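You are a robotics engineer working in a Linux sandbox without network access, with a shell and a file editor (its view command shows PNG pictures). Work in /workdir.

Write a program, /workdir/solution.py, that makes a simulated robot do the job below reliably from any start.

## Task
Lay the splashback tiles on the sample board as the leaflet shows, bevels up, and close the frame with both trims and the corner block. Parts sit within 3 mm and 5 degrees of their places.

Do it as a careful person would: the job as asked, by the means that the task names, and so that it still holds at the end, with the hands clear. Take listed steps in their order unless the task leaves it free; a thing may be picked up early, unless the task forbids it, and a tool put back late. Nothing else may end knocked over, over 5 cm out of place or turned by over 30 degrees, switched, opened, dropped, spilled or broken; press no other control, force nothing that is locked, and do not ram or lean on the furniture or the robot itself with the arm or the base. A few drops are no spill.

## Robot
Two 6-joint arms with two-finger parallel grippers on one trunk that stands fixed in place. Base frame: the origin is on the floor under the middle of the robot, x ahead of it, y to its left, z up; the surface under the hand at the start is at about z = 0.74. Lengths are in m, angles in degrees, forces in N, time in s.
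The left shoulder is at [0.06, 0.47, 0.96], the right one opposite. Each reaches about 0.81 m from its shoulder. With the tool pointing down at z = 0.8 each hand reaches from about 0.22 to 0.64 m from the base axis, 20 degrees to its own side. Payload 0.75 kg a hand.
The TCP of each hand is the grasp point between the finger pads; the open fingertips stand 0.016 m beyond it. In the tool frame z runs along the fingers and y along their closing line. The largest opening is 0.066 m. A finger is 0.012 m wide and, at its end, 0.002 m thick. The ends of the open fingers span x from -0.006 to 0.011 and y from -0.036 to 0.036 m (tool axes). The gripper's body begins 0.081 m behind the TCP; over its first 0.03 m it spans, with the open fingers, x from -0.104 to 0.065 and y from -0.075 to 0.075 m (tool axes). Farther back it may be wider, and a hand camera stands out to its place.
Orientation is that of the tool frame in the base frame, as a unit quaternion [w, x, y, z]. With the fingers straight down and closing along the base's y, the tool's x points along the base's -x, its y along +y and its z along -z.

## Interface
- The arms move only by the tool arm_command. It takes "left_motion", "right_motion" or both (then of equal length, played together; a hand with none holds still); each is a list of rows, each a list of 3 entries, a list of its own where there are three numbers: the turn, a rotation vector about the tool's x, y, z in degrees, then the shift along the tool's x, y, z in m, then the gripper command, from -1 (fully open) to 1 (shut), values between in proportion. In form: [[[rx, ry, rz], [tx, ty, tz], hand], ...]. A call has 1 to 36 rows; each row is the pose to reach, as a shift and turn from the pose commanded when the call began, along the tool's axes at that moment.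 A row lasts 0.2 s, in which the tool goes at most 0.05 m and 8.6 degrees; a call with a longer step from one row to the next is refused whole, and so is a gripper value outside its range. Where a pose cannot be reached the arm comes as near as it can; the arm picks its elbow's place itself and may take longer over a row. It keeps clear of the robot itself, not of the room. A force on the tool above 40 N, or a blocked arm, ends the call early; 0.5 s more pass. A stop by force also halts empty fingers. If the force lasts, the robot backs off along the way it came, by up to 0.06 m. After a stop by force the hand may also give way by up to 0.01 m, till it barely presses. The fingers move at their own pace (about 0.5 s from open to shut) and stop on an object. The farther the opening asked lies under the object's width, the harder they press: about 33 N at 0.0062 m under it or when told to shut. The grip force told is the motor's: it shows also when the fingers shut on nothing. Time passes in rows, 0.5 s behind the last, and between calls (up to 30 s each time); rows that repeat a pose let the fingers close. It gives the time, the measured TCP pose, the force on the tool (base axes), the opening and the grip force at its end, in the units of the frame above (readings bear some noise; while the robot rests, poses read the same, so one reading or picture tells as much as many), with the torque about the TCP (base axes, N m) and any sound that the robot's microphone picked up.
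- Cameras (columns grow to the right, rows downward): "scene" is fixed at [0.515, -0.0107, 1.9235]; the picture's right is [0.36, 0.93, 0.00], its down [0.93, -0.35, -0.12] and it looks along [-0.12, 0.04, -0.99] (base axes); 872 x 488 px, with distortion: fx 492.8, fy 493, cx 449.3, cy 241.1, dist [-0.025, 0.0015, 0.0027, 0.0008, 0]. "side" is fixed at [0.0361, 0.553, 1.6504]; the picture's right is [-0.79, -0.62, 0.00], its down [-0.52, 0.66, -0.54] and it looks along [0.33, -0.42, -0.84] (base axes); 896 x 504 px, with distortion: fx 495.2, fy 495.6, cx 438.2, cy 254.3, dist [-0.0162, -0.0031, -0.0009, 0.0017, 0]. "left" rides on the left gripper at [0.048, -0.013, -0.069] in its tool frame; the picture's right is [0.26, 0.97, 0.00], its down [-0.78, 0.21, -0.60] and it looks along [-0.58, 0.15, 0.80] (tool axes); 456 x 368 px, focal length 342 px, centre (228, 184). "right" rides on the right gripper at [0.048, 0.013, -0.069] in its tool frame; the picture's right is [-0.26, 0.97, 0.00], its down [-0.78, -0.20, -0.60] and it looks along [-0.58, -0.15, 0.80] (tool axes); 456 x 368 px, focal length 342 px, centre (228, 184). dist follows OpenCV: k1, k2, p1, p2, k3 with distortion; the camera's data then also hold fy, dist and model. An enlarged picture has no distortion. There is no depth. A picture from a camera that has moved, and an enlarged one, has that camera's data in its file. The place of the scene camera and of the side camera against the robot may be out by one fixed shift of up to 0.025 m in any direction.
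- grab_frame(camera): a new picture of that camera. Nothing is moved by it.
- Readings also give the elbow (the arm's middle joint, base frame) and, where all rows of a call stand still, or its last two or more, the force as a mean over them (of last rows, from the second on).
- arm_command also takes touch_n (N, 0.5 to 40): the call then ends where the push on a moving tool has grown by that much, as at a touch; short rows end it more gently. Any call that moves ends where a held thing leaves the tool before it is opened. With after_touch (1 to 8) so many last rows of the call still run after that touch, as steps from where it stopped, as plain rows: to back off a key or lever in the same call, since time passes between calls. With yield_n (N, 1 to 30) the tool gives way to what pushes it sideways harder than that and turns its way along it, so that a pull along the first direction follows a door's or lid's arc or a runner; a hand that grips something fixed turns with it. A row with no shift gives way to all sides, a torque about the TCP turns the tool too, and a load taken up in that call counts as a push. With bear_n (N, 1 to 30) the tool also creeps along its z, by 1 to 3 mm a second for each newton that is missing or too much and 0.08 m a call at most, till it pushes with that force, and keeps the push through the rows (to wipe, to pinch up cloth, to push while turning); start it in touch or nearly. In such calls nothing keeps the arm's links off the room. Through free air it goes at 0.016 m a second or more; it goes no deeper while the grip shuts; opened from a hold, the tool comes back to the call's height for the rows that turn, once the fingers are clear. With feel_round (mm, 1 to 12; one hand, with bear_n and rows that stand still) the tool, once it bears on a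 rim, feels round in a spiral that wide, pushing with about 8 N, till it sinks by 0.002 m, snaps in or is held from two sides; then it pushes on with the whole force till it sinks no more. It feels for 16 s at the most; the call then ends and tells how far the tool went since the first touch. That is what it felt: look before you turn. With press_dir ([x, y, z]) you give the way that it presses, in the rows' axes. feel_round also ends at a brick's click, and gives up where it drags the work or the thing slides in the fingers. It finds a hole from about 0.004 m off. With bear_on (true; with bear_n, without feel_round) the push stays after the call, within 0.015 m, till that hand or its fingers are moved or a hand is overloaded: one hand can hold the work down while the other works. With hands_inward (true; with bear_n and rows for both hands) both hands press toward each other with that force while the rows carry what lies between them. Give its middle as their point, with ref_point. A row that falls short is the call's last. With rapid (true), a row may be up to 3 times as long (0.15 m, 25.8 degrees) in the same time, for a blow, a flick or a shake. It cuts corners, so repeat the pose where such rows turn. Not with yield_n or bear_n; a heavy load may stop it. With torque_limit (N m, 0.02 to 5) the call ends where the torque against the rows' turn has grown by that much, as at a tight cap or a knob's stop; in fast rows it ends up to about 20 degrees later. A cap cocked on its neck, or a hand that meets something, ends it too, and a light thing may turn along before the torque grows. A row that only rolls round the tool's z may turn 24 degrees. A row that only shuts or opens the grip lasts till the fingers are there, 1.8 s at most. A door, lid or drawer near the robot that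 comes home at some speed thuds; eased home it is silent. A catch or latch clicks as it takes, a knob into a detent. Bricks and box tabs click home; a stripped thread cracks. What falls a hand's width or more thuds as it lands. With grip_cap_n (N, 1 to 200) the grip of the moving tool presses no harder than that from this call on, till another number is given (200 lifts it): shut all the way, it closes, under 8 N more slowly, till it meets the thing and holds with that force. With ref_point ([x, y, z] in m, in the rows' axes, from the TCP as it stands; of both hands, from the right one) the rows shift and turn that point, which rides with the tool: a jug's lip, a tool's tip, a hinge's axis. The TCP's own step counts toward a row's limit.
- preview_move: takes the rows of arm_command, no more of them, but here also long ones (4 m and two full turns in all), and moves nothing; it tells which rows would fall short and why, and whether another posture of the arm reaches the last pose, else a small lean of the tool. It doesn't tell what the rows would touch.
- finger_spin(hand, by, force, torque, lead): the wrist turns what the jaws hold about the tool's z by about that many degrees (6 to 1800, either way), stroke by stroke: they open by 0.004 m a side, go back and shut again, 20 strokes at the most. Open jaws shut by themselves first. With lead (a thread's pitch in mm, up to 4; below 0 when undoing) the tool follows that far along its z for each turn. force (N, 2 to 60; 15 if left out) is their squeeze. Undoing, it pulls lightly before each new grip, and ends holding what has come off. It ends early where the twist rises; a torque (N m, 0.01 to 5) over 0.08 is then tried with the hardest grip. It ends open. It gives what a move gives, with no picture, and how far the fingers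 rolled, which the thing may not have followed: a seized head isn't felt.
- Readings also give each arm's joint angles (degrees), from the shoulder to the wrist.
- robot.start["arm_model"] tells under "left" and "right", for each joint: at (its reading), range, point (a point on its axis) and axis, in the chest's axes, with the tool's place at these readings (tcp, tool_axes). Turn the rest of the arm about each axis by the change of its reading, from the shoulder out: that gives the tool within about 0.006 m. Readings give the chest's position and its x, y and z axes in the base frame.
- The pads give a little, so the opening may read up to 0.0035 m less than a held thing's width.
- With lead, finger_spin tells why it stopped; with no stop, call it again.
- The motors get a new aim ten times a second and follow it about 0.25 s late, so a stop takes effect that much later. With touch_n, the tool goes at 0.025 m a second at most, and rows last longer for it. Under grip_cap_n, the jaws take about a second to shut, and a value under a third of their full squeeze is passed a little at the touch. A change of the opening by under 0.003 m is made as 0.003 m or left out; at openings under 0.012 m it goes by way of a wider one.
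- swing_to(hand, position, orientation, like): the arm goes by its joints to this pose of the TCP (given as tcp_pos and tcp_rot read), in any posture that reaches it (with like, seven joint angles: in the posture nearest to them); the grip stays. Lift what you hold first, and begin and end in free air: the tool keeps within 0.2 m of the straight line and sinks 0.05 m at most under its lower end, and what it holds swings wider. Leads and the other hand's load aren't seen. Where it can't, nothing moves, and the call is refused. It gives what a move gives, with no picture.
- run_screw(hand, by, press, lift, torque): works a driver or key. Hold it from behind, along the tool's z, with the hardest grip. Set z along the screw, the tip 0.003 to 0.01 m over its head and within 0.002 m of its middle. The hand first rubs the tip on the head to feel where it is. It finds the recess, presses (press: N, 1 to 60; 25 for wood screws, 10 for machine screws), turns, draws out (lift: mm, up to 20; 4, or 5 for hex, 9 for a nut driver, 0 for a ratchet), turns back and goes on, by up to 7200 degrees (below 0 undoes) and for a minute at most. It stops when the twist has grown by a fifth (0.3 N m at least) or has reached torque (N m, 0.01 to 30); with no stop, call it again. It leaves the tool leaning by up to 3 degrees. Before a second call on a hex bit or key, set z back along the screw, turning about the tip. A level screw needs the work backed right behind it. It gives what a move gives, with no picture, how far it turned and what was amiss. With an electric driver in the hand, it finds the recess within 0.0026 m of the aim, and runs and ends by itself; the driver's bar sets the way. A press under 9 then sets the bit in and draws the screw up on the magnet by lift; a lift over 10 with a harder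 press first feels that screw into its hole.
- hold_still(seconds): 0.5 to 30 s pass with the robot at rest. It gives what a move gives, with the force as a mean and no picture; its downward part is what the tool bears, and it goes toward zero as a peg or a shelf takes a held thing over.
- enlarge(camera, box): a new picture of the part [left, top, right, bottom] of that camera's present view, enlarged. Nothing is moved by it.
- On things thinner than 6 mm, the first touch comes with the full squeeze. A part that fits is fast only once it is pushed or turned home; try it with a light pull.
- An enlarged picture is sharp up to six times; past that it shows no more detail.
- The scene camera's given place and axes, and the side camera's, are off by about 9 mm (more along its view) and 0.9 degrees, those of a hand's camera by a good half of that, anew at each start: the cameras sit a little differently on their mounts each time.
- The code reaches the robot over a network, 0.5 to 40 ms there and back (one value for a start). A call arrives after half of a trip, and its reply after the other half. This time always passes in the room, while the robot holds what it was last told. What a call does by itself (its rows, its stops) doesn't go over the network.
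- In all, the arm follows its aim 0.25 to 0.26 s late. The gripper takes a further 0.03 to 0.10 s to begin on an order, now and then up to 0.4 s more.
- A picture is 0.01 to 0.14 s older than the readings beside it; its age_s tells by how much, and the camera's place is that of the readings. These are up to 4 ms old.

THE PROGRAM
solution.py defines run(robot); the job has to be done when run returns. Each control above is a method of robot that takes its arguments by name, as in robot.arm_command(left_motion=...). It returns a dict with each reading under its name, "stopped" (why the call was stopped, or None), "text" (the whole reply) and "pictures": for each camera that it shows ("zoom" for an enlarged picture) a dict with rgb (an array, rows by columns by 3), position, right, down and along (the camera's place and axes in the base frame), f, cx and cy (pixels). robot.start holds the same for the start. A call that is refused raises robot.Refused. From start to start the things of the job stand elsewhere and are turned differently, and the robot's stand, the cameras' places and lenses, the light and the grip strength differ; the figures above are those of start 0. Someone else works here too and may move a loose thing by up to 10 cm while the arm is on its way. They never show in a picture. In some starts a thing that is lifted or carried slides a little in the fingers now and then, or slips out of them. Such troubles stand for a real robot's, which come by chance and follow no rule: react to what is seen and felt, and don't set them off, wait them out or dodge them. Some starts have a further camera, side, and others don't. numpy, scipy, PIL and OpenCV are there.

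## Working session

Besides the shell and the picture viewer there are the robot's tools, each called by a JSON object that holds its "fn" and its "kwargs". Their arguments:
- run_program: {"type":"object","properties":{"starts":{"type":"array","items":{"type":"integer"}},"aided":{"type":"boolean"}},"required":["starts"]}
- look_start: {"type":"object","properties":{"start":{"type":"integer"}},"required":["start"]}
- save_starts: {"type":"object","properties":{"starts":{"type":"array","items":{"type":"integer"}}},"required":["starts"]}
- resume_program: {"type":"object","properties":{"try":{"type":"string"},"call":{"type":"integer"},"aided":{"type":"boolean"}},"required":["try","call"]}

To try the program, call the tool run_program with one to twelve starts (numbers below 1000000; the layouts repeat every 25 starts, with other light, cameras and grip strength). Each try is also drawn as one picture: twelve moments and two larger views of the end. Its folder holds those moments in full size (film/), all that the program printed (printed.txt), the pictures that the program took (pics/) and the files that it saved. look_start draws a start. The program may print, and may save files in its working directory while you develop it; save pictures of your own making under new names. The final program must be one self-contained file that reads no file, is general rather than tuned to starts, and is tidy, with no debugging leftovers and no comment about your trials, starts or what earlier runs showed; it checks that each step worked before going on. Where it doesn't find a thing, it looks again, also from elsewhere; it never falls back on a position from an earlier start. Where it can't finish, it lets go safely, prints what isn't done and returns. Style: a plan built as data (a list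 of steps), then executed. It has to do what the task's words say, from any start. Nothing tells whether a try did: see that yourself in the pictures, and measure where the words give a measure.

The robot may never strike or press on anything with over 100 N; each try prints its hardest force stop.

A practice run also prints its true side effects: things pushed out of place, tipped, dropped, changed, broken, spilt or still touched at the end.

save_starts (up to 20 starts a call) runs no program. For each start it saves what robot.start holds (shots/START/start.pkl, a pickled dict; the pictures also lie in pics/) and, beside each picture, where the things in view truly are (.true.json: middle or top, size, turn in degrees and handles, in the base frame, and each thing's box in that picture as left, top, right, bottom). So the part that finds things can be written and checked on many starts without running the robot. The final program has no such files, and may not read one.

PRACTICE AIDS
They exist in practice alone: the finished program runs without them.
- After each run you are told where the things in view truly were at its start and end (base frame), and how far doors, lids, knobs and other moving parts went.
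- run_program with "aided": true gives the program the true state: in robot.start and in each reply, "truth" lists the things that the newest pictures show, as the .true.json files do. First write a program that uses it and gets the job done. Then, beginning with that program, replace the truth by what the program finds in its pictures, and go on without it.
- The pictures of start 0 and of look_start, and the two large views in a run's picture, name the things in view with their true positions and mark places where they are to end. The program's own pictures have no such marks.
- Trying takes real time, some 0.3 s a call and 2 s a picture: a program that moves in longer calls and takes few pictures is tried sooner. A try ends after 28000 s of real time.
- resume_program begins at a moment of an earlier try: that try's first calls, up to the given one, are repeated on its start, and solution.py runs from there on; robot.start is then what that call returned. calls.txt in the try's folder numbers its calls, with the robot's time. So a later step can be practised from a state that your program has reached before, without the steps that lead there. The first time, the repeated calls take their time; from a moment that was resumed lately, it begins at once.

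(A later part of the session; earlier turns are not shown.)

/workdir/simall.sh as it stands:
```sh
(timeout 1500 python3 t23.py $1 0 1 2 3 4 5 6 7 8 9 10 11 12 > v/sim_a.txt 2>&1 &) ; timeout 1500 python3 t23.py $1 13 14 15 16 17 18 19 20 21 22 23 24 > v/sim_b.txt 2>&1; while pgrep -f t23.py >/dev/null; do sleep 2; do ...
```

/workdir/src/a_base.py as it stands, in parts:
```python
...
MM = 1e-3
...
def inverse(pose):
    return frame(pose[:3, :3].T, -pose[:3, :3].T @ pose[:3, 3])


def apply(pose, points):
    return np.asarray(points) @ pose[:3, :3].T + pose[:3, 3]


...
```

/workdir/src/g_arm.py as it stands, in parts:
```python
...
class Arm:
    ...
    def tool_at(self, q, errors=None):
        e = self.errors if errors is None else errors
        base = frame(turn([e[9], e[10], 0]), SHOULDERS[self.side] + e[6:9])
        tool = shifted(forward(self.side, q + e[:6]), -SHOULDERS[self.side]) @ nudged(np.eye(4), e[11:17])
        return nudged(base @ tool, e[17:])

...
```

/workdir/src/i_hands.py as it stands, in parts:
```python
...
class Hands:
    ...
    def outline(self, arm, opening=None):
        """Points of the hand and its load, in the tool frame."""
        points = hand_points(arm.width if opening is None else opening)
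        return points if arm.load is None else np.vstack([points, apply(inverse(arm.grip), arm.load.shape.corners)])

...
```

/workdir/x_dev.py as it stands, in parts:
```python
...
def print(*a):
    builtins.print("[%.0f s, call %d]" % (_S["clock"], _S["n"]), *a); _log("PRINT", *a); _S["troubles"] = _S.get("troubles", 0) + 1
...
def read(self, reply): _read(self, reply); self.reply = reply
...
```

```bash
cd /workdir && time bash simall.sh; cat v/sim_a.txt v/sim_b.txt | cut -c1-220 | tail -60
```

```text
0 [0.61 0.1 ] True 0 t 23 {'calls': 405, 'surveys': 7, 'rows': 3098, 'head': 8, 'box': 76, 'looks': 77, 'carry': 17, 'maxcost': 3.6, 'views': 37, 'push': 18, 'pushcost': 1.3, 'relay': 2}
1 [0.61 0.1 ] True 0 t 33 {'calls': 431, 'surveys': 7, 'rows': 3306, 'head': 18, 'box': 39, 'looks': 81, 'carry': 17, 'maxcost': 4.5, 'views': 40, 'push': 20, 'pushcost': 1.3, 'relay': 2, 'drag': 1}
2 [ 0.61 -0.  ] True 0 t 29 {'calls': 431, 'surveys': 7, 'rows': 3262, 'head': 4, 'box': 57, 'looks': 83, 'carry': 17, 'maxcost': 2.7, 'views': 39, 'push': 16, 'pushcost': 1.4, 'relay': 5, 'drag': 1}
3 [0.66 0.1 ] True 0 t 50 {'calls': 479, 'surveys': 7, 'rows': 3766, 'head': 32, 'box': 88, 'looks': 89, 'carry': 17, 'maxcost': 4.6, 'views': 45, 'push': 22, 'pushcost': 2.3, 'relay': 5, 'drag': 1}
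4 [ 0.61 -0.  ] True 0 t 27 {'calls': 427, 'surveys': 7, 'rows': 3230, 'head': 12, 'box': 11, 'looks': 81, 'carry': 17, 'maxcost': 4.5, 'views': 39, 'push': 18, 'pushcost': 1.3, 'relay': 4}
5 [0.56 0.1 ] True 0 t 22 {'calls': 385, 'surveys': 7, 'rows': 2904, 'head': 6, 'box': 54, 'looks': 74, 'carry': 17, 'maxcost': 3.5, 'views': 35, 'push': 17, 'pushcost': 1.7, 'relay': 1}
6 [0.66 0.15] True 0 t 52 {'calls': 502, 'surveys': 7, 'rows': 4019, 'head': 32, 'box': 6, 'looks': 93, 'carry': 17, 'maxcost': 5.6, 'views': 48, 'push': 24, 'pushcost': 1.5, 'relay': 4, 'drag': 3}
7 [0.66 0.2 ] True 0 t 23 {'calls': 430, 'surveys': 7, 'rows': 3423, 'head': 23, 'box': 70, 'looks': 79, 'carry': 17, 'maxcost': 4.1, 'views': 40, 'push': 22, 'pushcost': 1.3, 'relay': 1}
8 [0.61 0.1 ] True 0 t 37 {'calls': 438, 'surveys': 7, 'rows': 3318, 'head': 14, 'box': 26, 'looks': 82, 'carry': 17, 'maxcost': 4.5, 'views': 41, 'push': 21, 'pushcost': 1.3, 'relay': 2, 'drag': 1}
9 [0.66 0.15] True 0 t 41 {'calls': 484, 'surveys': 7, 'rows': 3791, 'head': 21, 'box': -11, 'looks': 88, 'carry': 17, 'maxcost': 4.9, 'views': 46, 'push': 25, 'pushcost': 1.4, 'relay': 4}
10 [0.66 0.15] True 0 t 44 {'calls': 503, 'surveys': 7, 'rows': 3955, 'head': 17, 'box': 32, 'looks': 93, 'carry': 17, 'maxcost': 4.9, 'views': 48, 'push': 24, 'pushcost': 1.4, 'relay': 4, 'drag': 3}
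11 [0.61 0.1 ] True 0 t 35 {'calls': 414, 'surveys': 7, 'rows': 3199, 'head': 5, 'box': 47, 'looks': 78, 'carry': 17, 'maxcost': 3.5, 'views': 38, 'push': 19, 'pushcost': 1.8, 'relay': 2}
12 [0.51 0.2 ] True 0 t 43 {'calls': 412, 'surveys': 7, 'rows': 3149, 'head': -3, 'box': 15, 'looks': 80, 'carry': 17, 'maxcost': 4.3, 'views': 38, 'push': 17, 'pushcost': 1.6, 'drag': 3, 'relay': 1}
13 [0.57 0.25] True 0 t 26 {'calls': 382, 'surveys': 7, 'rows': 2864, 'head': 7, 'box': 36, 'looks': 74, 'carry': 17, 'maxcost': 2.3, 'views': 34, 'push': 15, 'pushcost': 1.3, 'relay': 2}
14 [0.57 0.2 ] True 0 t 23 {'calls': 374, 'surveys': 7, 'rows': 2818, 'head': 8, 'box': 20, 'looks': 72, 'carry': 17, 'maxcost': 2.9, 'views': 33, 'push': 15, 'pushcost': 1.8, 'relay': 1}
15 [0.62 0.1 ] True 0 t 31 {'calls': 438, 'surveys': 7, 'rows': 3359, 'head': 23, 'box': 43, 'looks': 82, 'carry': 17, 'maxcost': 4.4, 'views': 41, 'push': 21, 'pushcost': 1.6, 'relay': 2, 'drag': 1}
16 [0.62 0.  ] True 0 t 40 {'calls': 441, 'surveys': 7, 'rows': 3338, 'head': 15, 'box': 51, 'looks': 85, 'carry': 17, 'maxcost': 2.7, 'views': 40, 'push': 16, 'pushcost': 1.6, 'relay': 5, 'drag': 2}
17 [0.57 0.1 ] True 0 t 23 {'calls': 393, 'surveys': 7, 'rows': 2946, 'head': 5, 'box': 57, 'looks': 75, 'carry': 17, 'maxcost': 3.3, 'views': 36, 'push': 18, 'pushcost': 1.6, 'relay': 1}
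18 [0.57 0.15] True 0 t 36 {'calls': 385, 'surveys': 7, 'rows': 2888, 'head': 4, 'box': -14, 'looks': 74, 'carry': 17, 'maxcost': 3.7, 'views': 35, 'push': 17, 'pushcost': 1.6, 'relay': 1}
19 [0.62 0.1 ] True 0 t 44 {'calls': 447, 'surveys': 7, 'rows': 3444, 'head': 5, 'box': 54, 'looks': 84, 'carry': 17, 'maxcost': 4.4, 'views': 42, 'push': 21, 'pushcost': 1.5, 'relay': 2, 'drag': 2}
20 [0.57 0.35] True 0 t 27 {'calls': 382, 'surveys': 7, 'rows': 2870, 'head': 2, 'box': 80, 'looks': 74, 'carry': 17, 'maxcost': 3.9, 'views': 34, 'push': 15, 'pushcost': 1.8, 'relay': 2}
21 [0.66 0.15] True 0 t 51 {'calls': 484, 'surveys': 7, 'rows': 3904, 'head': 21, 'box': 38, 'looks': 89, 'carry': 17, 'maxcost': 4.9, 'views': 46, 'push': 24, 'pushcost': 1.2, 'relay': 3, 'drag': 2}
22 [0.61 0.1 ] True 0 t 30 {'calls': 439, 'surveys': 7, 'rows': 3335, 'head': 19, 'box': 62, 'looks': 83, 'carry': 17, 'maxcost': 4.7, 'views': 41, 'push': 20, 'pushcost': 1.6, 'relay': 2, 'drag': 2}
23 [0.57 0.1 ] True 0 t 23 {'calls': 377, 'surveys': 7, 'rows': 2862, 'head': 7, 'box': 29, 'looks': 73, 'carry': 17, 'maxcost': 3.2, 'views': 34, 'push': 16, 'pushcost': 1.6, 'relay': 1}
24 [0.57 0.1 ] True 0 t 26 {'calls': 395, 'surveys': 7, 'rows': 2977, 'head': 18, 'box': 50, 'looks': 76, 'carry': 17, 'maxcost': 3.2, 'views': 36, 'push': 17, 'pushcost': 1.0, 'relay': 1, 'drag': 1}
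real	7m41.154s
user	5m57.421s
sys	0m0.434s
```

```bash
cd /workdir && cat src/i_hands.py
```

```text
# ---------------------------------------------------------------- what the hands do

NEARBY = spread(0.8, 0.01, 0.01, 0.8)
HELD = np.array([6 * MM, 0.3 * MM, 3 * MM, 0.3 * DEG, 4 * DEG, 0.15 * DEG])
# Spin against the arm's heading, and tilt, of the views by which an arm learns its errors.
CALIBRATION = np.array([(0, 10), (70, 6), (140, -22), (-30, 25), (-85, 12)]) * DEG
PRESS_FORCE, FLOOR_FRICTION = 10.0, 0.5
HOVER, PIN_ENTRY, PIN_ENTERED, PIN_APPROACH = 15.5 * MM, 12.8 * MM, 10.3 * MM, 6.5 * MM
# How far below its release a load is sent on its pins, with the force along it and the turn that rock it there.
ROCKING = np.array([(0, 3, 0), (1.5, 0, 1.5), (3, 4, 0), (4, 0, 2)]) * (MM, 1, DEG)
PIN_SEARCH = np.array([(0, 0), (0, 0), (0.7, 0), (-0.7, 0), (0, 0.9), (0, -0.9), (1.4, 0), (-1.4, 0),
                       (0.6, 0.6), (-0.6, -0.6), (0.6, -0.6), (-0.6, 0.6)]) * MM


def park_joints(side):
    sign = np.sign(SHOULDERS[side][1])
    return joints_for(side, frame(rot_z(-sign * 90 * DEG) @ DOWN, (0.08, 0.2 * sign, 1.02)))


def level_miss(pose, goal, points):
    """How far, seen from above, these points lie from where the goal would have them."""
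    return (apply(pose, points) - apply(goal, points))[:, :2].ravel()


class Hands:
    """Moves one arm at a time while the other waits out of the scene camera's view."""

    def __init__(self, robot, room):
        self.robot, self.room = robot, room
        self.arms = [Arm(robot, side) for side in SHOULDERS]
        self.planner = Planner(room, self.arms)

    def outline(self, arm, opening=None):
        """Points of the hand and its load, in the tool frame."""
        points = hand_points(arm.width if opening is None else opening)
        return points if arm.load is None else np.vstack([points, apply(inverse(arm.grip), arm.load.shape.corners)])

    def hoisted(self, pose, points):
        return shifted(pose, UP * max(self.room.ceiling - apply(pose, points)[:, 2].min(), 0))

    def travel(self, arm, pose, opening=None):
        """Rises clear of all things and goes to the pose, or to above it where it lies lower."""
        for other in self.arms:
            if other is not arm:
                self.park(other)
        arm.busy, points = True, np.vstack([self.outline(arm), self.outline(arm, opening)])
        start = self.hoisted(arm.tool, points)
        rise = arm.line(arm.tool, start, 0.08) if start[2, 3] > arm.tool[2, 3] + 6 * MM else []
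        if rise and opening not in (None, arm.opening):
            arm.follow(rise)
            rise = []
        goal = arm.joints_at(self.hoisted(pose, points))
        arm.follow(rise + self.planner.route(arm, arm.joints_at(start), goal, points), opening)
        if arm.load:
            arm.load.pose = arm.tool @ inverse(arm.grip)
        if np.abs((arm.q - np.clip(goal, JOINT_LOW, JOINT_HIGH)) * JOINT_LEVER).max() > 0.03:
            raise Trouble(f"the {arm.side} arm does not get where it is sent")

    def withdraw(self, arm):
        """Rises clear of all things, and makes sure of the commanded pose."""
        points = self.outline(arm)
        arm.glide(self.hoisted(arm.tool, points))
        arm.swing(arm.aim)

    def park(self, arm):
        if arm.busy:
            if arm.calibrated:
                self.put_aside(arm)
                self.travel(arm, arm.tool_at(park_joints(arm.side)), OPEN)
            arm.swing(park_joints(arm.side))
            arm.busy = False

    def picture(self, arm):
        return View(self.robot.grab_frame(camera=arm.side)["pictures"][arm.side])

    def glance(self, arm):
        """A view past the fingers, and where the camera is expected to be for it."""
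        view = self.picture(arm)
        hide_fingers(view, arm.mount, arm.width)
        view.screens = [Thing("leaflet", self.room.leaflet @ frame(rot_x(90 * DEG)))]
        return view, arm.expected_camera(view)

    def look(self, arm, part=None, guesses=(), rough=False):
        """Corrects the arm's errors from its camera, and finds the part from the best (pose, doubt) guess."""
        view, expected = self.glance(arm)
        camera, covariance, _ = expected
        start = align_roughly(view, camera, self.room.things) if rough else camera
        results, carried = [], part is not None and part is arm.load
        for pose, doubt in guesses or [(None, None)]:
            others = [replace(thing) for thing in self.room.things if thing is not part]
            twins = [replace(part, pose=pose)] if part else []
            doubts = {**dict.fromkeys(others[1:], NEARBY), **dict.fromkeys(twins, doubt)}
            found = fit([view], camera, covariance, others + twins, doubts,
                        (20, 12, 8, 4, 2, 2) if rough else (14, 8, 4, 2, 2), start, carried)
            present = [thing for thing in others if not found.refutes(thing)]
            surprise = difference(found.camera, camera)
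            plausible = surprise @ np.linalg.solve(covariance, surprise) < 20 and others[0] in present
            if plausible and found.share(*present, *twins) > 0.6 and all(
                    found.confirms(twin, 6 if carried else 10)
                    and twin.place[2] > self.room.support(twin.place) - 1.5 * MM for twin in twins):
                merit = sum(found.matched[twin].sum() for twin in twins) * (0.85 if doubt is ASKEW else 1)
                results.append((merit, found, twins))
                if found.share(*twins) > 0.85:
                    break
        if not results:
            return False
        _, found, twins = max(results, key=lambda result: result[0])
        arm.learn(expected, found)
        if part:
            part.pose = arm.tool @ arm.mount @ inverse(found.camera) @ twins[0].pose if carried else twins[0].pose
        return True

    def inspect(self, arm, part, rotation):
        """Finds a part from close by: lying flat if the picture allows it, else askew."""
        lookout = self.planner.lookout(arm, rotation, part.place)
        if lookout is None:
            raise Trouble(f"there is no place from which to look at the {part.kind}")
        self.travel(arm, lookout, OPEN)
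        level = flat(*part.place[:2], self.room.support(part.place), yaw_of(part.pose))
        guesses = [(pose, LYING) for pose in near_misses(level, part.shape)]
        guesses.insert(len(guesses) if self.room.rests(part) else 0, (part.pose, ASKEW))
        if not self.look(arm, part, guesses):
            raise Trouble(f"the {part.kind} is not where it should be")

    def scout(self):
        """Goes over the table with the hands' cameras, for parts that the scene camera has not found."""
        for y, x in itertools.product(np.arange(-0.6, 0.61, 0.2), (0.3, 0.48, 0.66)):
            sight = np.array([x, y, TABLE_Z])
            arm = min(self.arms, key=lambda arm: np.linalg.norm(sight - SHOULDERS[arm.side]))
            pose = self.planner.lookout(arm, rot_z(np.arctan2(*(sight - SHOULDERS[arm.side])[1::-1])) @ DOWN, sight, 0.17)
            if pose is not None and self.room.missing(*STOCK):
                self.travel(arm, pose, OPEN)
                self.look(arm)
                view, (camera, *_) = self.glance(arm)
                self.room.mask(view, camera)
                self.room.search([view], camera)

    def calibrate(self, arm):
        """Finds the camera's place on the hand, then the arm's errors from views that agree with each other."""
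        shoulder, board = SHOULDERS[arm.side], self.room.board.pose
        corner = apply(board, np.clip(apply(inverse(board), shoulder), (-0.17, -0.27, 0), (-0.03, -0.03, 0)))
        sights = sorted((p.place for p in self.room.parts), key=lambda p: np.linalg.norm(p - (corner + shoulder) / 2))
        fitting, agreed = 0, []
        for (spin, tilt), sight in zip(itertools.cycle(CALIBRATION), [corner] * 2 + sights[:2] + [corner] + sights):
            if agreed.count(False) == 2 or not any(agreed):
                arm.doubt, agreed = np.diag(ERROR_SPREAD ** 2), []
            rotation = rot_z(np.arctan2(*(sight - shoulder)[1::-1]) + spin) @ rot_y(-tilt) @ DOWN
            lookout = self.planner.lookout(arm, rotation, sight, 0.12 if agreed else 0.2)
            if lookout is None:
                continue
            self.travel(arm, lookout, OPEN)
            if fitting < 0.7:
                shots = []
                for opening in (OPEN / 2, OPEN):
                    arm.set_fingers(opening)
                    shots.append((self.picture(arm), arm.width))
                arm.mount, fitting = fit_mount(shots, camera_mount(arm.side))
            agreed.append(fitting >= 0.7 and self.look(arm, rough=True))
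            if sum(agreed) == len(CALIBRATION):
                arm.calibrated = True
                return
        raise Trouble(f"the {arm.side} arm cannot be calibrated")

    def check_load(self, arm):
        if not -5 * MM < arm.width - arm.load.shape.size[1] < 2 * MM:
            raise Trouble(f"the {arm.load.kind} is not held")

    def take(self, arm, part, grip):
        width, tool = part.shape.size[1], part.pose @ grip
        self.travel(arm, tool, width + GRASP_ROOM)
        view, (camera, covariance, _) = self.glance(arm)
        if fit([view], camera, covariance, self.room.things, {}).refutes(part):
            raise Trouble(f"the {part.kind} has gone from under the hand")
        arm.settle(lambda pose: level_miss(pose, tool, [TIP]), 2.5 * MM, 2)
        if arm.descend(tool) > 3 * MM:
            raise Trouble(f"the fingers do not get down round the {part.kind}")
        arm.set_fingers(width - 9 * MM)
        miss = (part.place - (arm.tool @ inverse(grip))[:3, 3]) @ arm.tool[:3, :3]
        arm.load, arm.grip, arm.source = part, squared(grip @ frame(None, -miss)), part.pose
        self.check_load(arm)

    def look_at_load(self, arm, closely=False):
        """Finds how the load lies in the fingers; only the scene camera tells how far along a trim is held."""
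        part, grip = arm.load, squared(arm.grip)
        trim = part.kind.endswith("trim")
        self.check_load(arm)
        slips = [flat(slide * MM, 0, 0) for slide in ((0,) if trim else (0, -6, 6, -12, 12))]
        slips += [frame(rot_y(angle * DEG)) for angle in (-10, 10)]
        doubt = HELD * (1, 1, 1, 1, min(part.shape.size[0] / 0.05, 1), 1)
        if not self.look(arm, part, [(arm.tool @ inverse(grip) @ slip, doubt) for slip in slips]):
            raise Trouble(f"the {part.kind} does not lie well in the fingers")
        if trim:
            part.pose = part.pose @ flat((inverse(part.pose) @ arm.tool - grip)[0] @ np.r_[TIP, 1], 0, 0)
            if closely:
                self.room.refine(part)
        arm.grip = inverse(part.pose) @ arm.tool

    def choose(self, arm, spots):
        """The best of the spots for the load as it is held, and the load's pose there."""
        _, spot, pose = self.planner.hold(arm, arm.load, arm.grip, spots)
        if spot is None:
            raise Trouble(f"the {arm.load.kind} cannot be set down as it is held")
        return spot, pose

    def lower(self, arm, height):
        """Brings the load straight down until its middle would be at this height."""
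        arm.glide(shifted(arm.tool, UP * (height - (arm.tool @ inverse(arm.grip))[2, 3])), 0.03, free=False)
        arm.load.pose = arm.tool @ inverse(arm.grip)

    def release(self, arm):
        """Opens the fingers; a toppled part that is let go on its edge falls on to its face as they draw back."""
        part, arm.load = arm.load, None
        arm.set_fingers(part.shape.size[1] + RELEASE_ROOM)
        middle = apply(part.pose, part.shape.solids[0].middle)
        if part.toppled and part.pose[2, 2] < 0.8:
            arm.glide(arm.tool @ flat(0, 0, -25 * MM), 0.03)
            part.toppled = False
        part.pose = flat(*middle[:2], self.room.support(middle), yaw_of(part.pose))

    def set_down(self, arm, pose):
        """Lowers the load on to a level place; tells whether it has met nothing on the way."""
        corners = arm.load.shape.corners
        arm.glide(shifted(pose, UP * HOVER) @ arm.grip)
        arm.settle(lambda tool: level_miss(tool @ inverse(arm.grip), pose, corners), 1.0 * MM, 5)
        self.lower(arm, pose[2, 3] - 2 * MM)
        return apply(arm.load.pose - pose, corners)[:, 2].max() < 4.5 * MM

    def thread(self, arm, pose, drop):
        """Lowers the load over its pins; tells whether they have entered.

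        The shoulder alone brings it to them: its arc is known beforehand, however the joint jerks.
        """
        def arrival(tool):
            q = arm.joints_at(tool)
            return arm.tool_at(q + arm.dip(q, (tool @ inverse(arm.grip) - entry)[2, 3])) @ inverse(arm.grip)

        def height():
            return (arm.tool @ inverse(arm.grip) - pose)[2, 3]

        part, entry = arm.load, shifted(pose, UP * PIN_ENTRY)
        holes, q = [(x, 0, 0) for x in part.shape.holes], arm.joints_at(entry @ arm.grip)
        arm.glide(arm.tool_at(q - arm.dip(q, PIN_APPROACH)))
        self.look_at_load(arm, closely=True)
        arm.settle(lambda tool: level_miss(arrival(tool), entry, holes), 0.7 * MM, 8)
        q, start = arm.q, height()
        for depth in start - np.array([6, 3]) * MM:
            if height() > PIN_ENTERED:
                arm.follow(np.linspace(arm.q, q + arm.dip(q, depth), 6)[1:], free=False)
        if height() > PIN_ENTERED:
            return False
        for depth, force, spin in ROCKING:
            arm.glide(shifted(pose, UP * (drop - depth)) @ arm.grip, 0.03, free=False)
            if height() < drop + 1.2 * MM:
                break
            arm.rock(pose[:3, 0] * force, spin)
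        arm.glide(arm.tool, free=False)
        self.look_at_load(arm)
        misses = np.abs(apply(part.pose, holes) - apply(pose, holes))
        return misses[:, 2].mean() < 6.5 * MM + drop / 2 and (misses < (3.5 * MM, 3.5 * MM, TRIM_HEIGHT)).all()

    def put(self, arm, spots):
        """Brings the load to one of the spots, and lets go only once it is down."""
        part = arm.load
        spot, pose = self.choose(arm, spots)
        for offset in PIN_SEARCH if spot.drop else PIN_SEARCH[:2]:
            self.travel(arm, pose @ arm.grip)
            self.look_at_load(arm)
            spot, pose = self.choose(arm, spots)
            if np.abs(level_miss(part.pose, pose, [(-0.1, 0, 0), (0.1, 0, 0)])).max() > 0.02:
                self.travel(arm, pose @ arm.grip)
                self.look_at_load(arm)
            if self.thread(arm, pose @ flat(*offset, 0), spot.drop) if spot.drop else self.set_down(arm, pose):
                return self.release(arm)
        raise Trouble(f"the {part.kind} does not go down")

    def put_aside(self, arm):
        """Sets the load down without a look at it: on a free place, or else where it was taken."""
        part = arm.load
        if part and arm.width < arm.opening + 2 * MM:
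            self.room.parts.remove(part)
            arm.load = None
        elif part:
            _, spot, pose = self.planner.hold(arm, part, arm.grip, list(itertools.islice(self.planner.free_spots(part), 60)))
            pose = pose if spot else arm.source
            self.travel(arm, pose @ arm.grip)
            self.lower(arm, pose[2, 3])
            self.release(arm)

    def carry(self, plan):
        arm, part, planned = plan.arm, plan.part, plan.pose
        part.pose = planned
        self.inspect(arm, part, (part.pose @ plan.grip)[:3, :3])
        if np.abs(level_miss(part.pose, planned, part.shape.corners)).max() < 4 * MM:
            self.take(arm, part, plan.grip)
            self.put(arm, plan.spots)

    def poise(self, arm, start):
        """Brings the shut fingertips over the start of a stroke, after a look from there."""
        self.travel(arm, start, OPEN)
        self.look(arm)
        arm.set_fingers(0.0)
        arm.settle(lambda pose: level_miss(pose, start, [TIP]), 2 * MM, 2)

    def push(self, tile, stroke, ahead, expected):
        """Pushes a tile by its side, stopping short at first because the joints move in jerks; it forces nothing."""
        def shortfall(pose):
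            return np.maximum((apply(end, [TIP]) - apply(pose, [TIP])) @ ahead, 0)

        arm, start, end = stroke.arm, stroke.start, shifted(stroke.start, stroke.shift)
        self.poise(arm, start)
        if arm.descend(start) > 3.5 * MM:
            raise Trouble(f"the fingers do not get down beside the {tile.kind}")
        arm.glide(shifted(end, -ahead * 0.8 * MM), 0.025, free=False)
        if shortfall(arm.tool) < 8 * MM:
            arm.settle(shortfall, 0.35 * MM, 3)
        arm.glide(shifted(arm.tool, UP * 0.03 - ahead * 3 * MM), 0.08)
        tile.pose = expected

    def bear_on(self, stroke):
        """Presses the shut fingertips on a part's top and draws them along, if the stroke has a shift."""
        arm, start = stroke.arm, shifted(stroke.start, -UP * 1.5 * MM)
        self.poise(arm, start)
        arm.glide(shifted(start, UP * 4 * MM))
        start = shifted(start, UP * max((arm.tool - start)[2, 3] - 4 * MM, 0) * (arm.force[2] > 11))
        down = -UP * PRESS_FORCE
        along = down + unit(stroke.shift) * PRESS_FORCE * FLOOR_FRICTION
        path = arm.line(start, shifted(start, stroke.shift), 0.035)
        arm.follow([arm.loaded(arm.joints_at(start), force) for force in (down / 3, down * 2 / 3, down, down, along)]
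                   + [arm.loaded(q, along) for q in path], free=False)
        height = (arm.tool - stroke.start)[2, 3]
        arm.follow([arm.loaded(arm.q, force) for force in (down, down / 2)]
                   + arm.line(arm.tool, shifted(arm.tool, UP * 0.03), 0.05))
        return height
```

```bash
cd /workdir && cat src/h_plan.py
```

```text
# ---------------------------------------------------------------- the hand's shape and reach

DOWN = np.diag([-1.0, 1.0, -1.0])
FINGER_SHELL = np.array([(x, y, 15.7 - back) for back in (0, 2.5, 5, 8, 12, 17, 23, 30, 40)
                         for x in np.linspace(-2.2 - 0.36 * back, 8.7 + 0.2 * back, 5)
                         for y in (0, 1.9 + 0.44 * back)] + lattice((-32, 32, 4), (0, 26, 2), (-48, -48, 1))) * MM
BODY = [np.array(part) * MM for part in (
    lattice((-32, 32, 3), (-77, 77, 9), (-104, -74, 2)), lattice((33, 69, 4), (-30, 30, 5), (-92, -59, 2)),
    [(x, y, z) for x, z in ((-70, -83), (-106, -83), (-124, -108), (-90, -130), (-30, -100)) for y in (-24, 0, 24)],
    lattice((-45, 45, 3), (-35, 35, 2), (-200, -110, 4)))]
PLATE_FRONT, PLATE_TOP = 0.186, 0.845
JOINT_EASE = np.array([10, 2, 6, 25, 10, 20]) * DEG


def hand_points(width):
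    return np.vstack([finger(FINGER_SHELL, -1, width), finger(FINGER_SHELL, 1, width), *BODY])


def crowding(gap):
    """What a narrow gap costs."""
    return (max(3.5 * MM - gap, 0) / (1.5 * MM)) ** 2 if gap > 1.0 * MM else np.inf


def plate_gap(arm, q, points):
    """How far these points of the tool stay from the plate on which the arms stand."""
    points = apply(forward(arm.side, q), points)
    return np.maximum(points[:, 0] - PLATE_FRONT, points[:, 2] - PLATE_TOP).min()


def strain(arm, pose):
    """What a pose costs the arm: more near its limits, and endless beyond them."""
    q = arm.joints_at(pose)
    room = np.minimum(q - JOINT_LOW, JOINT_HIGH - q)
    if room.min() <= 0:
        return np.inf
    return 0.6 * np.exp(-room / JOINT_EASE).sum() + 0.05 * q[3] ** 2 + 0.02 * q[5] ** 2 \
        + crowding(plate_gap(arm, q, HAND) / 3 + MM)


def grip_styles(shape):
    """(cost, tool pose in the thing's frame) of the ways to take it across its width."""
    length, tall = shape.size[0], shape.size[2] > TILE_HEIGHT
    height = 6.5 * MM if tall else 1.6 * MM
    offsets = (0, -0.15, 0.15, -0.3, 0.3) if shape.size[1] < 0.1 * length else (0, -0.13, 0.13)
    tilts = np.array([0, 12, 22, 30, 37, 43, -12, -22, -30, -35]) * DEG
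    rolls = np.array([0, -6, 6] if tall else [0]) * DEG
    styles = []
    for tilt, roll, offset in itertools.product(tilts, rolls, offsets):
        rotation = rot_x(roll) @ rot_y(-tilt) @ DOWN
        tip = np.array([offset * length, 0, height + 5.5 * MM * abs(np.sin(tilt))])
        cost = 1.3 * tilt ** 2 + 0.2 * (tilt < 0) + 25 * abs(roll) + 15 * offset ** 2 + 10 * abs(offset) * length
        styles.append((cost, frame(rotation, tip - rotation @ TIP)))
    return styles


def squared(grip):
    """The grip as the pads make it: the thing midway between them, its width along their closing line."""
    held = inverse(grip)
    along, across = unit(held[:3, 0] * (1, 0, 1)), np.array([0, np.sign(held[1, 1]), 0])
    return inverse(frame(np.c_[along, across, np.cross(along, across)], held[:3, 3] * (1, 0, 1)))


def leanings():
    """Tool orientations, leaning to all sides and spun all round."""
    leans = [np.eye(3)] + [turn(heading(side * DEG) * tilt * DEG)
                           for tilt in (15, 25, 33, 40, 46) for side in range(0, 360, 15)]
    return np.array([lean @ rot_z(spin * DEG) @ DOWN for lean in leans for spin in range(0, 360, 30)])


LEANINGS = leanings()
HAND = hand_points(OPEN)
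SHUT_FINGERS = hand_points(0.0)[:2 * len(FINGER_SHELL)]
GRASP_ROOM, RELEASE_ROOM = 11 * MM, 7 * MM
PUSH_HEIGHT, PUSH_RUN_UP = 2.8 * MM, 4 * MM
DRAG_LENGTH, DRAG_LAG = 75 * MM, 5 * MM
# The turns that take a toppled part well past its balance, so that it falls on to its face when let go.
TIPPING = {"corner block": rot_y(68 * DEG), "long trim": rot_x(50 * DEG), "short trim": rot_x(50 * DEG)}
# (cost, spin, lean, distance back, distance inward) of the places to look from, the cheapest first.
LOOKOUTS = sorted((abs(spin) / 20 + abs(lean) / 12 + 20 * back + 10 * abs(pull), spin * DEG, lean * DEG, back, pull)
                  for spin in (0, -25, 25, -50, 50, -90, 90) for lean in (0, 12, -12, 24)
                  for back in (0, 0.025, 0.05, 0.09) for pull in np.arange(-0.06, 0.13, 0.02))
# Pairs of joint steps by which a route may leave its start and come to its goal: raised, or drawn in.
DETOURS = sorted(itertools.product(np.array([(0, 0, 0, 0, 0, 0), (0, -10, 0, 0, 10, 0), (0, -22, 0, 0, 22, 0),
                                             (0, -12, 18, 0, -4, 0), (0, -25, 37, 0, -8, 0),
                                             (0, -40, 60, 0, -12, 0)]) * DEG, repeat=2),
                 key=lambda pair: np.abs(pair).sum())


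def fingertip(rotation, direction):
    """From the TCP to where the shut fingers first meet a tile's side, at the height of their lowest corner."""
    points = SHUT_FINGERS @ rotation.T
    lowest = points[:, 2].min()
    points = points[points[:, 2] < lowest + TILE_HEIGHT - BEVEL[1] - PUSH_HEIGHT + 0.5 * MM]
    lead = points @ direction
    point = points[lead > lead.max() - 0.6 * MM].mean(0)
    return np.r_[(point + direction * (lead.max() - point @ direction))[:2], lowest]


# ---------------------------------------------------------------- planning

@dataclass
class Carry:
    """The pose is the part's present one, turned within its symmetry so that the grip fits it."""
    cost: float
    arm: Arm
    part: Thing
    pose: np.ndarray
    grip: np.ndarray
    spots: list


@dataclass
class Stroke:
    """A move of the shut fingertips, from the tool pose start by shift."""
    cost: float
    arm: Arm
    start: np.ndarray
    shift: np.ndarray


@dataclass
class Spot:
    """A pose in which a part may be left; one that goes on pins is let go above it, and drops."""
    cost: float
    pose: np.ndarray
    drop: float = 0.0


def cheapest(options):
    best = min(options, key=lambda option: option.cost, default=None)
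    return best if best and best.cost < np.inf else None


class Planner:
    """Chooses grips, spots and strokes that the arms can reach and that touch nothing else."""

    def __init__(self, room, arms):
        self.room, self.arms = room, arms

    def change(self, arm):
        return 0.5 * any(other.busy for other in self.arms if other is not arm)

    def hold(self, arm, part, grip, spots, taking=False):
        """(cost, spot, the part's pose there) of the best spot at which to have the part in this grip."""
        points = hand_points(part.shape.size[1] + (GRASP_ROOM if taking else RELEASE_ROOM))
        best = (np.inf, None, None)
        for spot in spots:
            for turned in part.shape.turns if spot.cost < best[0] else ():
                pose = spot.pose @ turned
                tool = shifted(pose @ grip, UP * spot.drop)
                cost = spot.cost + strain(arm, tool) + 0.1 * (part is arm.load) * (1 - pose[:3, 0] @ part.pose[:3, 0])
                if cost < best[0]:
                    placed, level = apply(tool, points), self.room.support(pose[:3, 3])
                    body_height = placed[len(SHUT_FINGERS):, 2].min() - level
                    cost += crowding(min(self.room.clearance(placed, level, part), body_height / 3))
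                if cost < best[0]:
                    best = (cost, spot, pose)
        return best

    def holds(self, part, spots, taking=False):
        """The same for each arm and style of grip that is possible at all."""
        found = {(arm, k): self.hold(arm, part, grip if taking else squared(grip), spots, taking)
                 for arm in self.arms for k, (_, grip) in enumerate(grip_styles(part.shape))}
        return {key: hold for key, hold in found.items() if hold[0] < np.inf}

    def join(self, part, takes, puts, spots):
        styles = grip_styles(part.shape)
        return cheapest(Carry(takes[arm, k][0] + puts[arm, k][0] + styles[k][0] + self.change(arm), arm, part,
                              takes[arm, k][2], styles[k][1], spots)
                        for arm, k in takes if (arm, k) in puts)

    def carry(self, parts, spots):
        """The best way to bring one of the parts to one of the spots, if need be by way of a free place."""
        puts = self.holds(parts[0], spots)
        takes = {part: self.holds(part, [Spot(0, part.pose)], True) for part in parts}
        direct = cheapest(filter(None, (self.join(part, takes[part], puts, spots) for part in parts)))
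        if direct or not puts or not any(takes.values()):
            return direct
        relays = []
        for spot in self.free_spots(parts[0]):
            midway = self.holds(parts[0], [spot], True)
            onward = self.join(parts[0], midway, puts, spots)
            for part in parts if onward else ():
                relay = self.join(part, takes[part], midway, [spot])
                if relay:
                    relay.cost += onward.cost
                    relays.append(relay)
            if len(relays) >= 12 * len(parts):
                break
        return cheapest(relays)

    def gap(self, part, pose):
        return self.room.clearance(apply(pose, part.shape.sole), self.room.support(pose[:3, 3]), part)

    def free_spots(self, part, near=(0.3, 0), margin=8 * MM):
        """Free places on the table or the slab, the nearest first."""
        places = itertools.product(np.arange(0.25, 0.6, 0.025), np.arange(-0.3, 0.31, 0.03))
        for x, y in sorted(places, key=lambda place: np.hypot(*np.subtract(place, near[:2]) * (1, 1.5))):
            level = self.room.support(np.array([x, y, 0]))
            for yaw in np.arange(0, part.shape.period, 30 * DEG):
                pose = flat(x, y, level, yaw)
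                corners = apply(pose, part.shape.corners)
                if corners[:, 0].min() > self.room.front and all(self.room.support(c) == level for c in corners) \
                        and self.gap(part, pose) > margin:
                    yield Spot(0, pose)

    def table_spots(self, part, **options):
        spots = (spot for spot in self.free_spots(part, **options) if spot.pose[2, 3] == TABLE_Z)
        return list(itertools.islice(spots, 60))

    def tipped_spots(self, part):
        """Spots in which a toppled part stands on an edge, about to fall on to its face."""
        tips = [frame(rotation, UP * -(part.shape.corners @ rotation[2]).min())
                for rotation in (TIPPING[part.kind], TIPPING[part.kind].T)]
        return [Spot(0, spot.pose @ tip)
                for spot in self.table_spots(part, near=part.place + (0.03, 0, 0), margin=25 * MM) for tip in tips]

    def sweep(self, part, start, end):
        """The least gap beside a part that slides from start to end."""
        count = int(np.linalg.norm(end[:3, 3] - start[:3, 3]) / (8 * MM)) + 3
        return min(self.gap(part, between(start, end, share)) for share in np.linspace(0, 1, count)[1:])

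    def staging(self, part, goal):
        """Spots short of a tile's goal, where the fingers may find room and from which it can be pushed home."""
        offsets = [(-back, side) for back in (8, 10, 12, 14, 17, 21, 27, 35, 45, 60, 75, 90, 105)
                   for side in (0, -2, -3.5, 2)]
        offsets += [(-back, way * side) for side in (8, 10, 12, 14, 17, 21) for way in (-1, 1) for back in (2, 3)]
        spots = []
        for offset in np.array(offsets) * MM:
            pose, lane = (shifted(goal, self.room.board.pose[:3, :2] @ shift)
                          for shift in (offset, np.where(np.abs(offset) < 5 * MM, offset, np.sign(offset) * 5 * MM)))
            cost = np.abs(offset).max() / 0.03 + np.abs(offset).min() / 0.02 + crowding(self.gap(part, pose))
            if cost < np.inf and self.room.support(pose[:3, 3]) > TABLE_Z:
                cost += max(1 - self.sweep(part, pose, lane) / (2 * MM), 0) ** 2
            if cost < 8 and self.room.support(pose[:3, 3]) > TABLE_Z:
                spots.append(Spot(cost, pose))
        return sorted(spots, key=lambda spot: spot.cost)

    def stroke(self, part, costs, contacts, offset, shift):
        """The best stroke from one of the (cost, point) contacts; costs rate LEANINGS, offset places the TCP."""
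        level, points, options = self.room.support(part.place), hand_points(0.0), []
        for arm, (extra, point) in itertools.product(self.arms, contacts):
            wrists = [p - LEANINGS @ (TIP + UP * WRIST_TO_TCP) - SHOULDERS[arm.side] for p in (point, point + shift)]
            for k in np.flatnonzero(np.linalg.norm(wrists, axis=2).max(0) < UPPER_ARM + FOREARM + 0.02):
                options.append((costs[k] + extra + self.change(arm), k, arm, point))
        best = Stroke(np.inf, None, None, None)
        for cost, k, arm, point in sorted(options, key=lambda option: option[0]):
            if cost >= best.cost:
                break
            start = frame(LEANINGS[k], point - offset(LEANINGS[k]))
            end = shifted(start, shift)
            cost += max(strain(arm, pose) for pose in (start, end))
            if cost < best.cost:
                cost += crowding(min(self.room.clearance(apply(pose, points), level, part) for pose in (start, end)))
            if cost < best.cost:
                best = Stroke(cost, arm, start, shift)
        return cheapest([best])

    def push(self, tile, goal, extra):
        """(stroke, direction, expected pose) of the next push on a tile's side that brings it nearer its goal."""
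        error = (goal[:3, 3] - tile.place) * (1, 1, 0)
        twist = wrap(yaw_of(goal) - yaw_of(tile.pose), tile.shape.period)
        if abs(twist) > 20 * DEG or not self.room.rests(tile) or self.room.support(tile.place) == TABLE_Z:
            return None
        half = np.array(tile.shape.size[:2]) / 2
        faces = [(heading(yaw_of(tile.pose) + k * np.pi / 2), *np.roll(half, k)) for k in range(4)]
        for ahead, depth, width in sorted(faces, key=lambda face: -error @ face[0] - abs(twist) * face[2] / 2):
            aside, left = np.cross(UP, ahead), error @ ahead
            if left + abs(twist) * width < 0.6 * MM or left < -0.5 * MM or left < 0.15 * abs(error @ aside):
                continue
            along = max(left, 0.3 * MM) if left < 25 * MM else min(left - 12 * MM, 35 * MM)
            moves = [np.clip(error @ aside + lane, -0.4 * along, 0.4 * along)
                     for lane in ((0,) if left < 25 * MM else (0, -3 * MM, 3 * MM))]
            ends = [nudged(tile.pose, np.r_[ahead * along + aside * across, 0, 0, twist]) for across in moves]
            gaps = [min(self.sweep(tile, tile.pose, end), 2.5 * MM) for end in ends]
            across, end = moves[np.argmax(gaps)], ends[np.argmax(gaps)]
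            if max(gaps) < -3 * MM and along > 6 * MM:
                continue
            gyration = depth ** 2 + width ** 2
            ideal = np.clip(-(gyration * twist + depth * across) / along, 9 * MM - width, width - 9 * MM)
            shift = ahead * (along - ideal * twist + PUSH_RUN_UP + extra) + aside * (across - depth * twist)
            face = tile.place - ahead * (depth + PUSH_RUN_UP) + UP * PUSH_HEIGHT
            contacts = [(abs(slide) * (along / gyration / (2 * DEG) + 20), face + aside * (ideal + slide))
                        for slide in np.arange(-28, 29, 7) * MM if abs(ideal + slide) < width - 4 * MM]
            costs = 1 - LEANINGS[:, 2, 2] ** 2 + 0.6 * np.abs(LEANINGS[:, :, 0] @ ahead) \
                + 3 * np.maximum(0.35 - LEANINGS[:, :, 2] @ ahead, 0)
            stroke = self.stroke(tile, costs, contacts, partial(fingertip, direction=ahead), shift)
            if stroke:
                return stroke, ahead, end
        return None

    def press(self, part, contacts, shift):
        """A stroke that bears on the part's top at one of the (cost, distance along it) contacts.

        It draws the part from a little behind its middle, so that a trim does not roll over.
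        """
        def lowest(rotation):
            points = SHUT_FINGERS @ rotation.T
            return points[points[:, 2] < points[:, 2].min() + 0.6 * MM].mean(0)

        costs = 1.5 * (1 - LEANINGS[:, 2, 2] ** 2) + np.abs(LEANINGS[:, 2, 0])
        contacts = [(cost, apply(part.pose, (along, 0, part.shape.size[2])) - unit(shift) * 5 * MM)
                    for cost, along in contacts]
        return self.stroke(part, costs, contacts, lowest, shift)

    def drag(self, part, spots):
        """The next stroke that draws a part which cannot be taken toward a place where it can."""
        puts, styles = self.holds(part, spots), grip_styles(part.shape)
        if not puts or self.holds(part, [Spot(0, part.pose)], True) and self.room.support(part.place) > TABLE_Z:
            return None
        reach, now = max(part.shape.size[0] / 2 - 10 * MM, 0), self.gap(part, part.pose)
        contacts = [(0.3 * abs(share), share * reach) for share in (0, -0.5, 0.5, -1, 1)]
        front = min(self.room.front, apply(part.pose, part.shape.corners)[:, 0].min())
        best = Stroke(np.inf, None, None, None)
        for length, angle in itertools.product((0.025, 0.05, 0.08, 0.12, 0.17, 0.25), np.arange(0, 360, 30) * DEG):
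            end, cost = shifted(part.pose, heading(angle) * length), length / 0.03
            if cost < best.cost and apply(end, part.shape.corners)[:, 0].min() > front:
                cost += 2 * np.exp((min(now, 0) - self.sweep(part, part.pose, end)) / (3 * MM))
                takes = self.holds(part, [Spot(0, end)], True) if cost < min(best.cost, 30) else {}
                cost += min((take[0] + styles[k][0] + min(puts.get((arm, k), [np.inf])[0], 5)
                             for (arm, k), take in takes.items()), default=np.inf)
                stroke = cost < best.cost and self.press(part, contacts, heading(angle) * min(length + DRAG_LAG, DRAG_LENGTH))
                if stroke and cost + stroke.cost < best.cost:
                    best = Stroke(cost + stroke.cost, stroke.arm, stroke.start, stroke.shift)
        return cheapest([best])

    def lookout(self, arm, rotation, point, distance=0.075):
        """A tool pose, turned about like this, from which the hand's camera shows the point; None if there is none."""
        best = Spot(np.inf, None)
        inward = unit((SHOULDERS[arm.side] - point) * (1, 1, 0))
        for cost, spin, lean, back, pull in LOOKOUTS:
            if cost >= best.cost:
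                break
            turned = turn(np.cross(UP, inward) * lean) @ rot_z(spin) @ rotation
            pose = frame(turned, point - turned @ (-0.012 - 0.2 * back, 0, distance + back) + inward * pull)
            pose = shifted(pose, UP * max(self.room.ceiling - apply(pose, HAND)[:, 2].min(), 0))
            x, y, depth = apply(inverse(pose @ arm.mount), point)
            cost += 8 * (max(-y / depth - 0.25, 0) + max(abs(x) / depth - 0.3, 0))
            if cost < best.cost and strain(arm, pose) < 4 and self.room.headroom(apply(pose, HAND)) > 0:
                best = Spot(cost, pose)
        return best.pose

    def route(self, arm, start, goal, points):
        """Joint angles from start to goal that keep these points of the tool clear of everything."""
        def gap(q):
            return min(self.room.headroom(apply(arm.tool_at(q), points)), plate_gap(arm, q, points))

        wanted, best = min(gap(start), gap(goal), 20 * MM) - 2 * MM, (-np.inf, None)
        for out, back in DETOURS:
            knots = np.array([start, *np.clip([start + out, goal + back], JOINT_LOW, JOINT_HIGH), goal])
            times = np.r_[0, np.cumsum(np.abs(np.diff(knots, axis=0) * (1.6, 1.6, 1.3, 1, 1, 1)).max(1) + 1e-6)]
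            shares = np.linspace(0, 1, int(times[-1] / (5.5 * DEG)) + 4)[1:]
            shares = (shares + (1 - np.cos(shares * np.pi)) / 2) / 2
            path = np.array([np.interp(shares * times[-1], times, column) for column in knots.T]).T
            for q in path[:-1]:
                tool = arm.tool_at(q)
                lift = self.room.ceiling - apply(tool, points)[:, 2].min()
                q[1] -= max(lift, 0) / np.linalg.norm((tool[:3, 3] - SHOULDERS[arm.side])[:2])
            best = max(best, (min(map(gap, path)), list(path)), key=lambda pair: pair[0])
            if best[0] >= wanted:
                break
        return best[1]
```

```bash
cd /workdir && cat t23.py
```

```text
from devlib import *
import sys,time
rng=np.random.default_rng(0)
V=len(sys.argv)>1 and sys.argv[1]=='v'
S={}
def note(k,v=1): S[k]=S.get(k,0)+v
def follow(self,path,opening=None,free=True):
    path=np.array(path); note('calls'); note('rows',len(path))
    over=np.maximum(JOINT_LOW-path,path-JOINT_HIGH).max(0)/DEG
    if over.max()>1.0: S.setdefault('over',[]).append((int(over.argmax()),round(over.max(),1)))
    if opening is not None: self.opening=opening; self.width=opening
    if J.room.leaflet is not None and len(path):
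        G=lambda q:min(J.room.headroom(apply(self.tool_at(q),J.hands.outline(self))),plate_gap(self,q,J.hands.outline(self))); h=min(G(q) for q in path); S['head']=min(S.get('head',999),round(h*1e3))
        bx=min(np.max([0.185-p[:,0],p[:,1]+0.54,-0.73-p[:,1],p[:,2]-0.15],0).min() for p in (apply(inverse(J.room.board.pose)@self.tool_at(q),J.hands.outline(self)) for q in path)); S['box']=min(S.get('box',999),round(bx*1e3))
        if h<2*MM and V:
            import traceback
            print('   !! head',round(h*1e3),self.side,[f.name for f in traceback.extract_stack()[-6:-1]],'load',self.load and self.load.kind,'from',self.tool[:3,3].round(3),'to',self.tool_at(path[-1])[:3,3].round(3),'ends',[round(1e3*G(q)) for q in (self.q,path[-1])])
    self.q=np.clip(path[-1],JOINT_LOW-DEG,JOINT_HIGH+0.6*DEG); self.aim=self.q
Arm.follow=follow; Arm.settle=lambda *a,**k:None
def fingers(self,o): self.opening=o; self.width=o+9*MM if self.load is None and o<self.width else o; note('calls')
Arm.set_fingers=fingers
def swing(self,q): self.q=self.aim=q; note('calls')
Arm.swing=swing
def look(self,arm,part=None,guesses=(),rough=False):
    note('looks')
    if part:
        part.pose=guesses[0][0].copy()
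        c=arm.tool@arm.mount; l=apply(inverse(c),part.place); px=342*l[:2]/l[2]
        if part is not arm.load and (abs(px[0])>170 or abs(px[1])>150): S.setdefault('offview',[]).append((part.kind,px.round().tolist()))
    return True
Hands.look=look; Room.refine=lambda *a:None; Hands.picture=lambda *a:None
fit_mount=lambda shots,m:(m,1.0)
import devlib; devlib.fit_mount=fit_mount
class NoFit:
    def refutes(s,p): return False
devlib.fit=lambda *a,**k:NoFit(); Hands.glance=lambda *a:(None,(None,None,None)); Arm.rock=lambda *a:None; Arm.nudge=lambda *a:None
def survey(self,points=None): self.stale=False; note('surveys' if points is None else 'views')
Room.survey=survey
_carry,_push,_bear,_put=Hands.carry,Hands.push,Hands.bear_on,Hands.put
def tiltof(R): return round(np.degrees(np.arccos(min(1,-R[2,2]))))
def carry(self,plan):
    note('relay' if len(plan.spots)==1 and not plan.spots[0].drop else 'carry'); p0=plan.part.place.copy(); _carry(self,plan)
    if not plan.spots[0].drop: plan.part.pose=plan.part.pose@flat(*rng.normal(0,0.7*MM,2),0,rng.normal(0,0.5*DEG))
    S['maxcost']=max(S.get('maxcost',0),round(float(plan.cost),1))
    if V: print('  carry',plan.arm.side,plan.part.kind,(p0[:2]*1e3).round(),'->',(apply(inverse(J.room.board.pose),plan.part.place)[:2]*1e3).round(1),'cost %.1f'%plan.cost,'tilt',tiltof(plan.grip),'off',round(apply(plan.grip,TIP)[0]*1e3))
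def push(self,tile,stroke,ahead,expected):
    note('push'); _push(self,tile,stroke,ahead,expected); tile.pose=tile.pose@flat(*rng.normal(0,0.3*MM,2),0,rng.normal(0,0.2*DEG))
    S['pushcost']=max(S.get('pushcost',0),round(float(stroke.cost),1))
    if V: print('    push',stroke.arm.side,(stroke.shift[:2]*1e3).round(1),'cost %.1f'%stroke.cost,'tilt',tiltof(stroke.start),'lean %.2f flat %.2f'%(stroke.start[:3,2]@ahead,stroke.start[:3,0]@ahead))
def bear(self,stroke):
    r=_bear(self,stroke)
    if np.abs(stroke.shift[:2]).max()>0:
        note('drag'); p=min(J.room.parts,key=lambda t:t.shape.solids[0].depth(apply(inverse(t.pose),apply(stroke.start,TIP)))*-1)
        if V: print('  drag',p.kind,p.place[:2].round(3),stroke.shift.round(3),tiltof(stroke.start))
    return 0.0
Hands.carry,Hands.push,Hands.bear_on=carry,push,bear
for s in [int(a) for a in sys.argv[1+V:]] or range(25):
    S.clear(); J=Job(Fake(s)); leaf,th=pickle.load(open(f'v/room{s}.pkl','rb')); th=[Thing(*t) for t in th]
    if s==16: th[-1].pose=flat(0.4,-0.55,TABLE_Z)
    R=J.room; R.leaflet,R.board,R.parts=leaf,th[0],th[1:]; R.clutter=[Prism(apply(R.board.pose@flat(0.265,-0.635,0,-8*DEG),np.c_[rectangle(0,0,0.09,0.135),np.zeros(4)])[:,:2],0,0.9,'neutral')]; R.front=min(apply(t.pose,t.shape.corners)[:,0].min() for t in th)
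    t0=time.time(); ok=all(J.do(st) for st in PLAN); J.let_go()
    print(s,R.board.place[:2].round(2),ok,len(J.unfinished(SLOTS)),'t %.0f'%(time.time()-t0),S,flush=True)
```

```bash
cd /workdir && python3 - <<'E'
s=open('t23.py').read()
s=s.replace("        if h<2*MM and V:","""        if bx<0:
            import traceback
            k=int(np.argmin([np.max([0.185-p[:,0],p[:,1]+0.54,-0.73-p[:,1],p[:,2]-0.15],0).min() for p in (apply(inverse(J.room.board.pose)@self.tool_at(q),J.hands.outline(self)) for q in path)]))
            p=apply(inverse(J.room.board.pose)@self.tool_at(path[k]),J.hands.outline(self)); i=np.max([0.185-p[:,0],p[:,1]+0.54,-0.73-p[:,1],p[:,2]-0.15],0).argmin()
            print('   !! box',round(bx*1e3),self.side,[f.name for f in traceback.extract_stack()[-6:-1]],k,len(path),p[i].round(3),i,round(G(path[k])*1e3))
        if h<2*MM and V:""")
open('t23.py','w').write(s)
E
(python3 t23.py 9 | cut -c1-250 &  python3 t23.py 18 | cut -c1-250; wait)
```

```text
   !! box -14 right ['carry', 'carry', 'take', 'descend', 'glide'] 4 5 [ 0.2  -0.56  0.14] 294 17
   !! box 0 right ['fetch', 'carry', 'carry', 'put', 'travel'] 0 20 [ 0.19 -0.58  0.15] 293 17
18 [0.57 0.15] True 0 t 39 {'calls': 385, 'surveys': 7, 'rows': 2887, 'head': 4, 'box': -14, 'looks': 74, 'carry': 17, 'maxcost': 3.7, 'views': 35, 'push': 17, 'pushcost': 1.5, 'relay': 1}
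   !! box -11 right ['fetch', 'carry', 'carry', 'put', 'travel'] 0 17 [ 0.2  -0.55  0.01] 330 26
9 [0.66 0.15] True 0 t 42 {'calls': 477, 'surveys': 7, 'rows': 3746, 'head': 23, 'box': -11, 'looks': 87, 'carry': 17, 'maxcost': 4.9, 'views': 45, 'push': 24, 'pushcost': 1.1, 'relay': 4}
```

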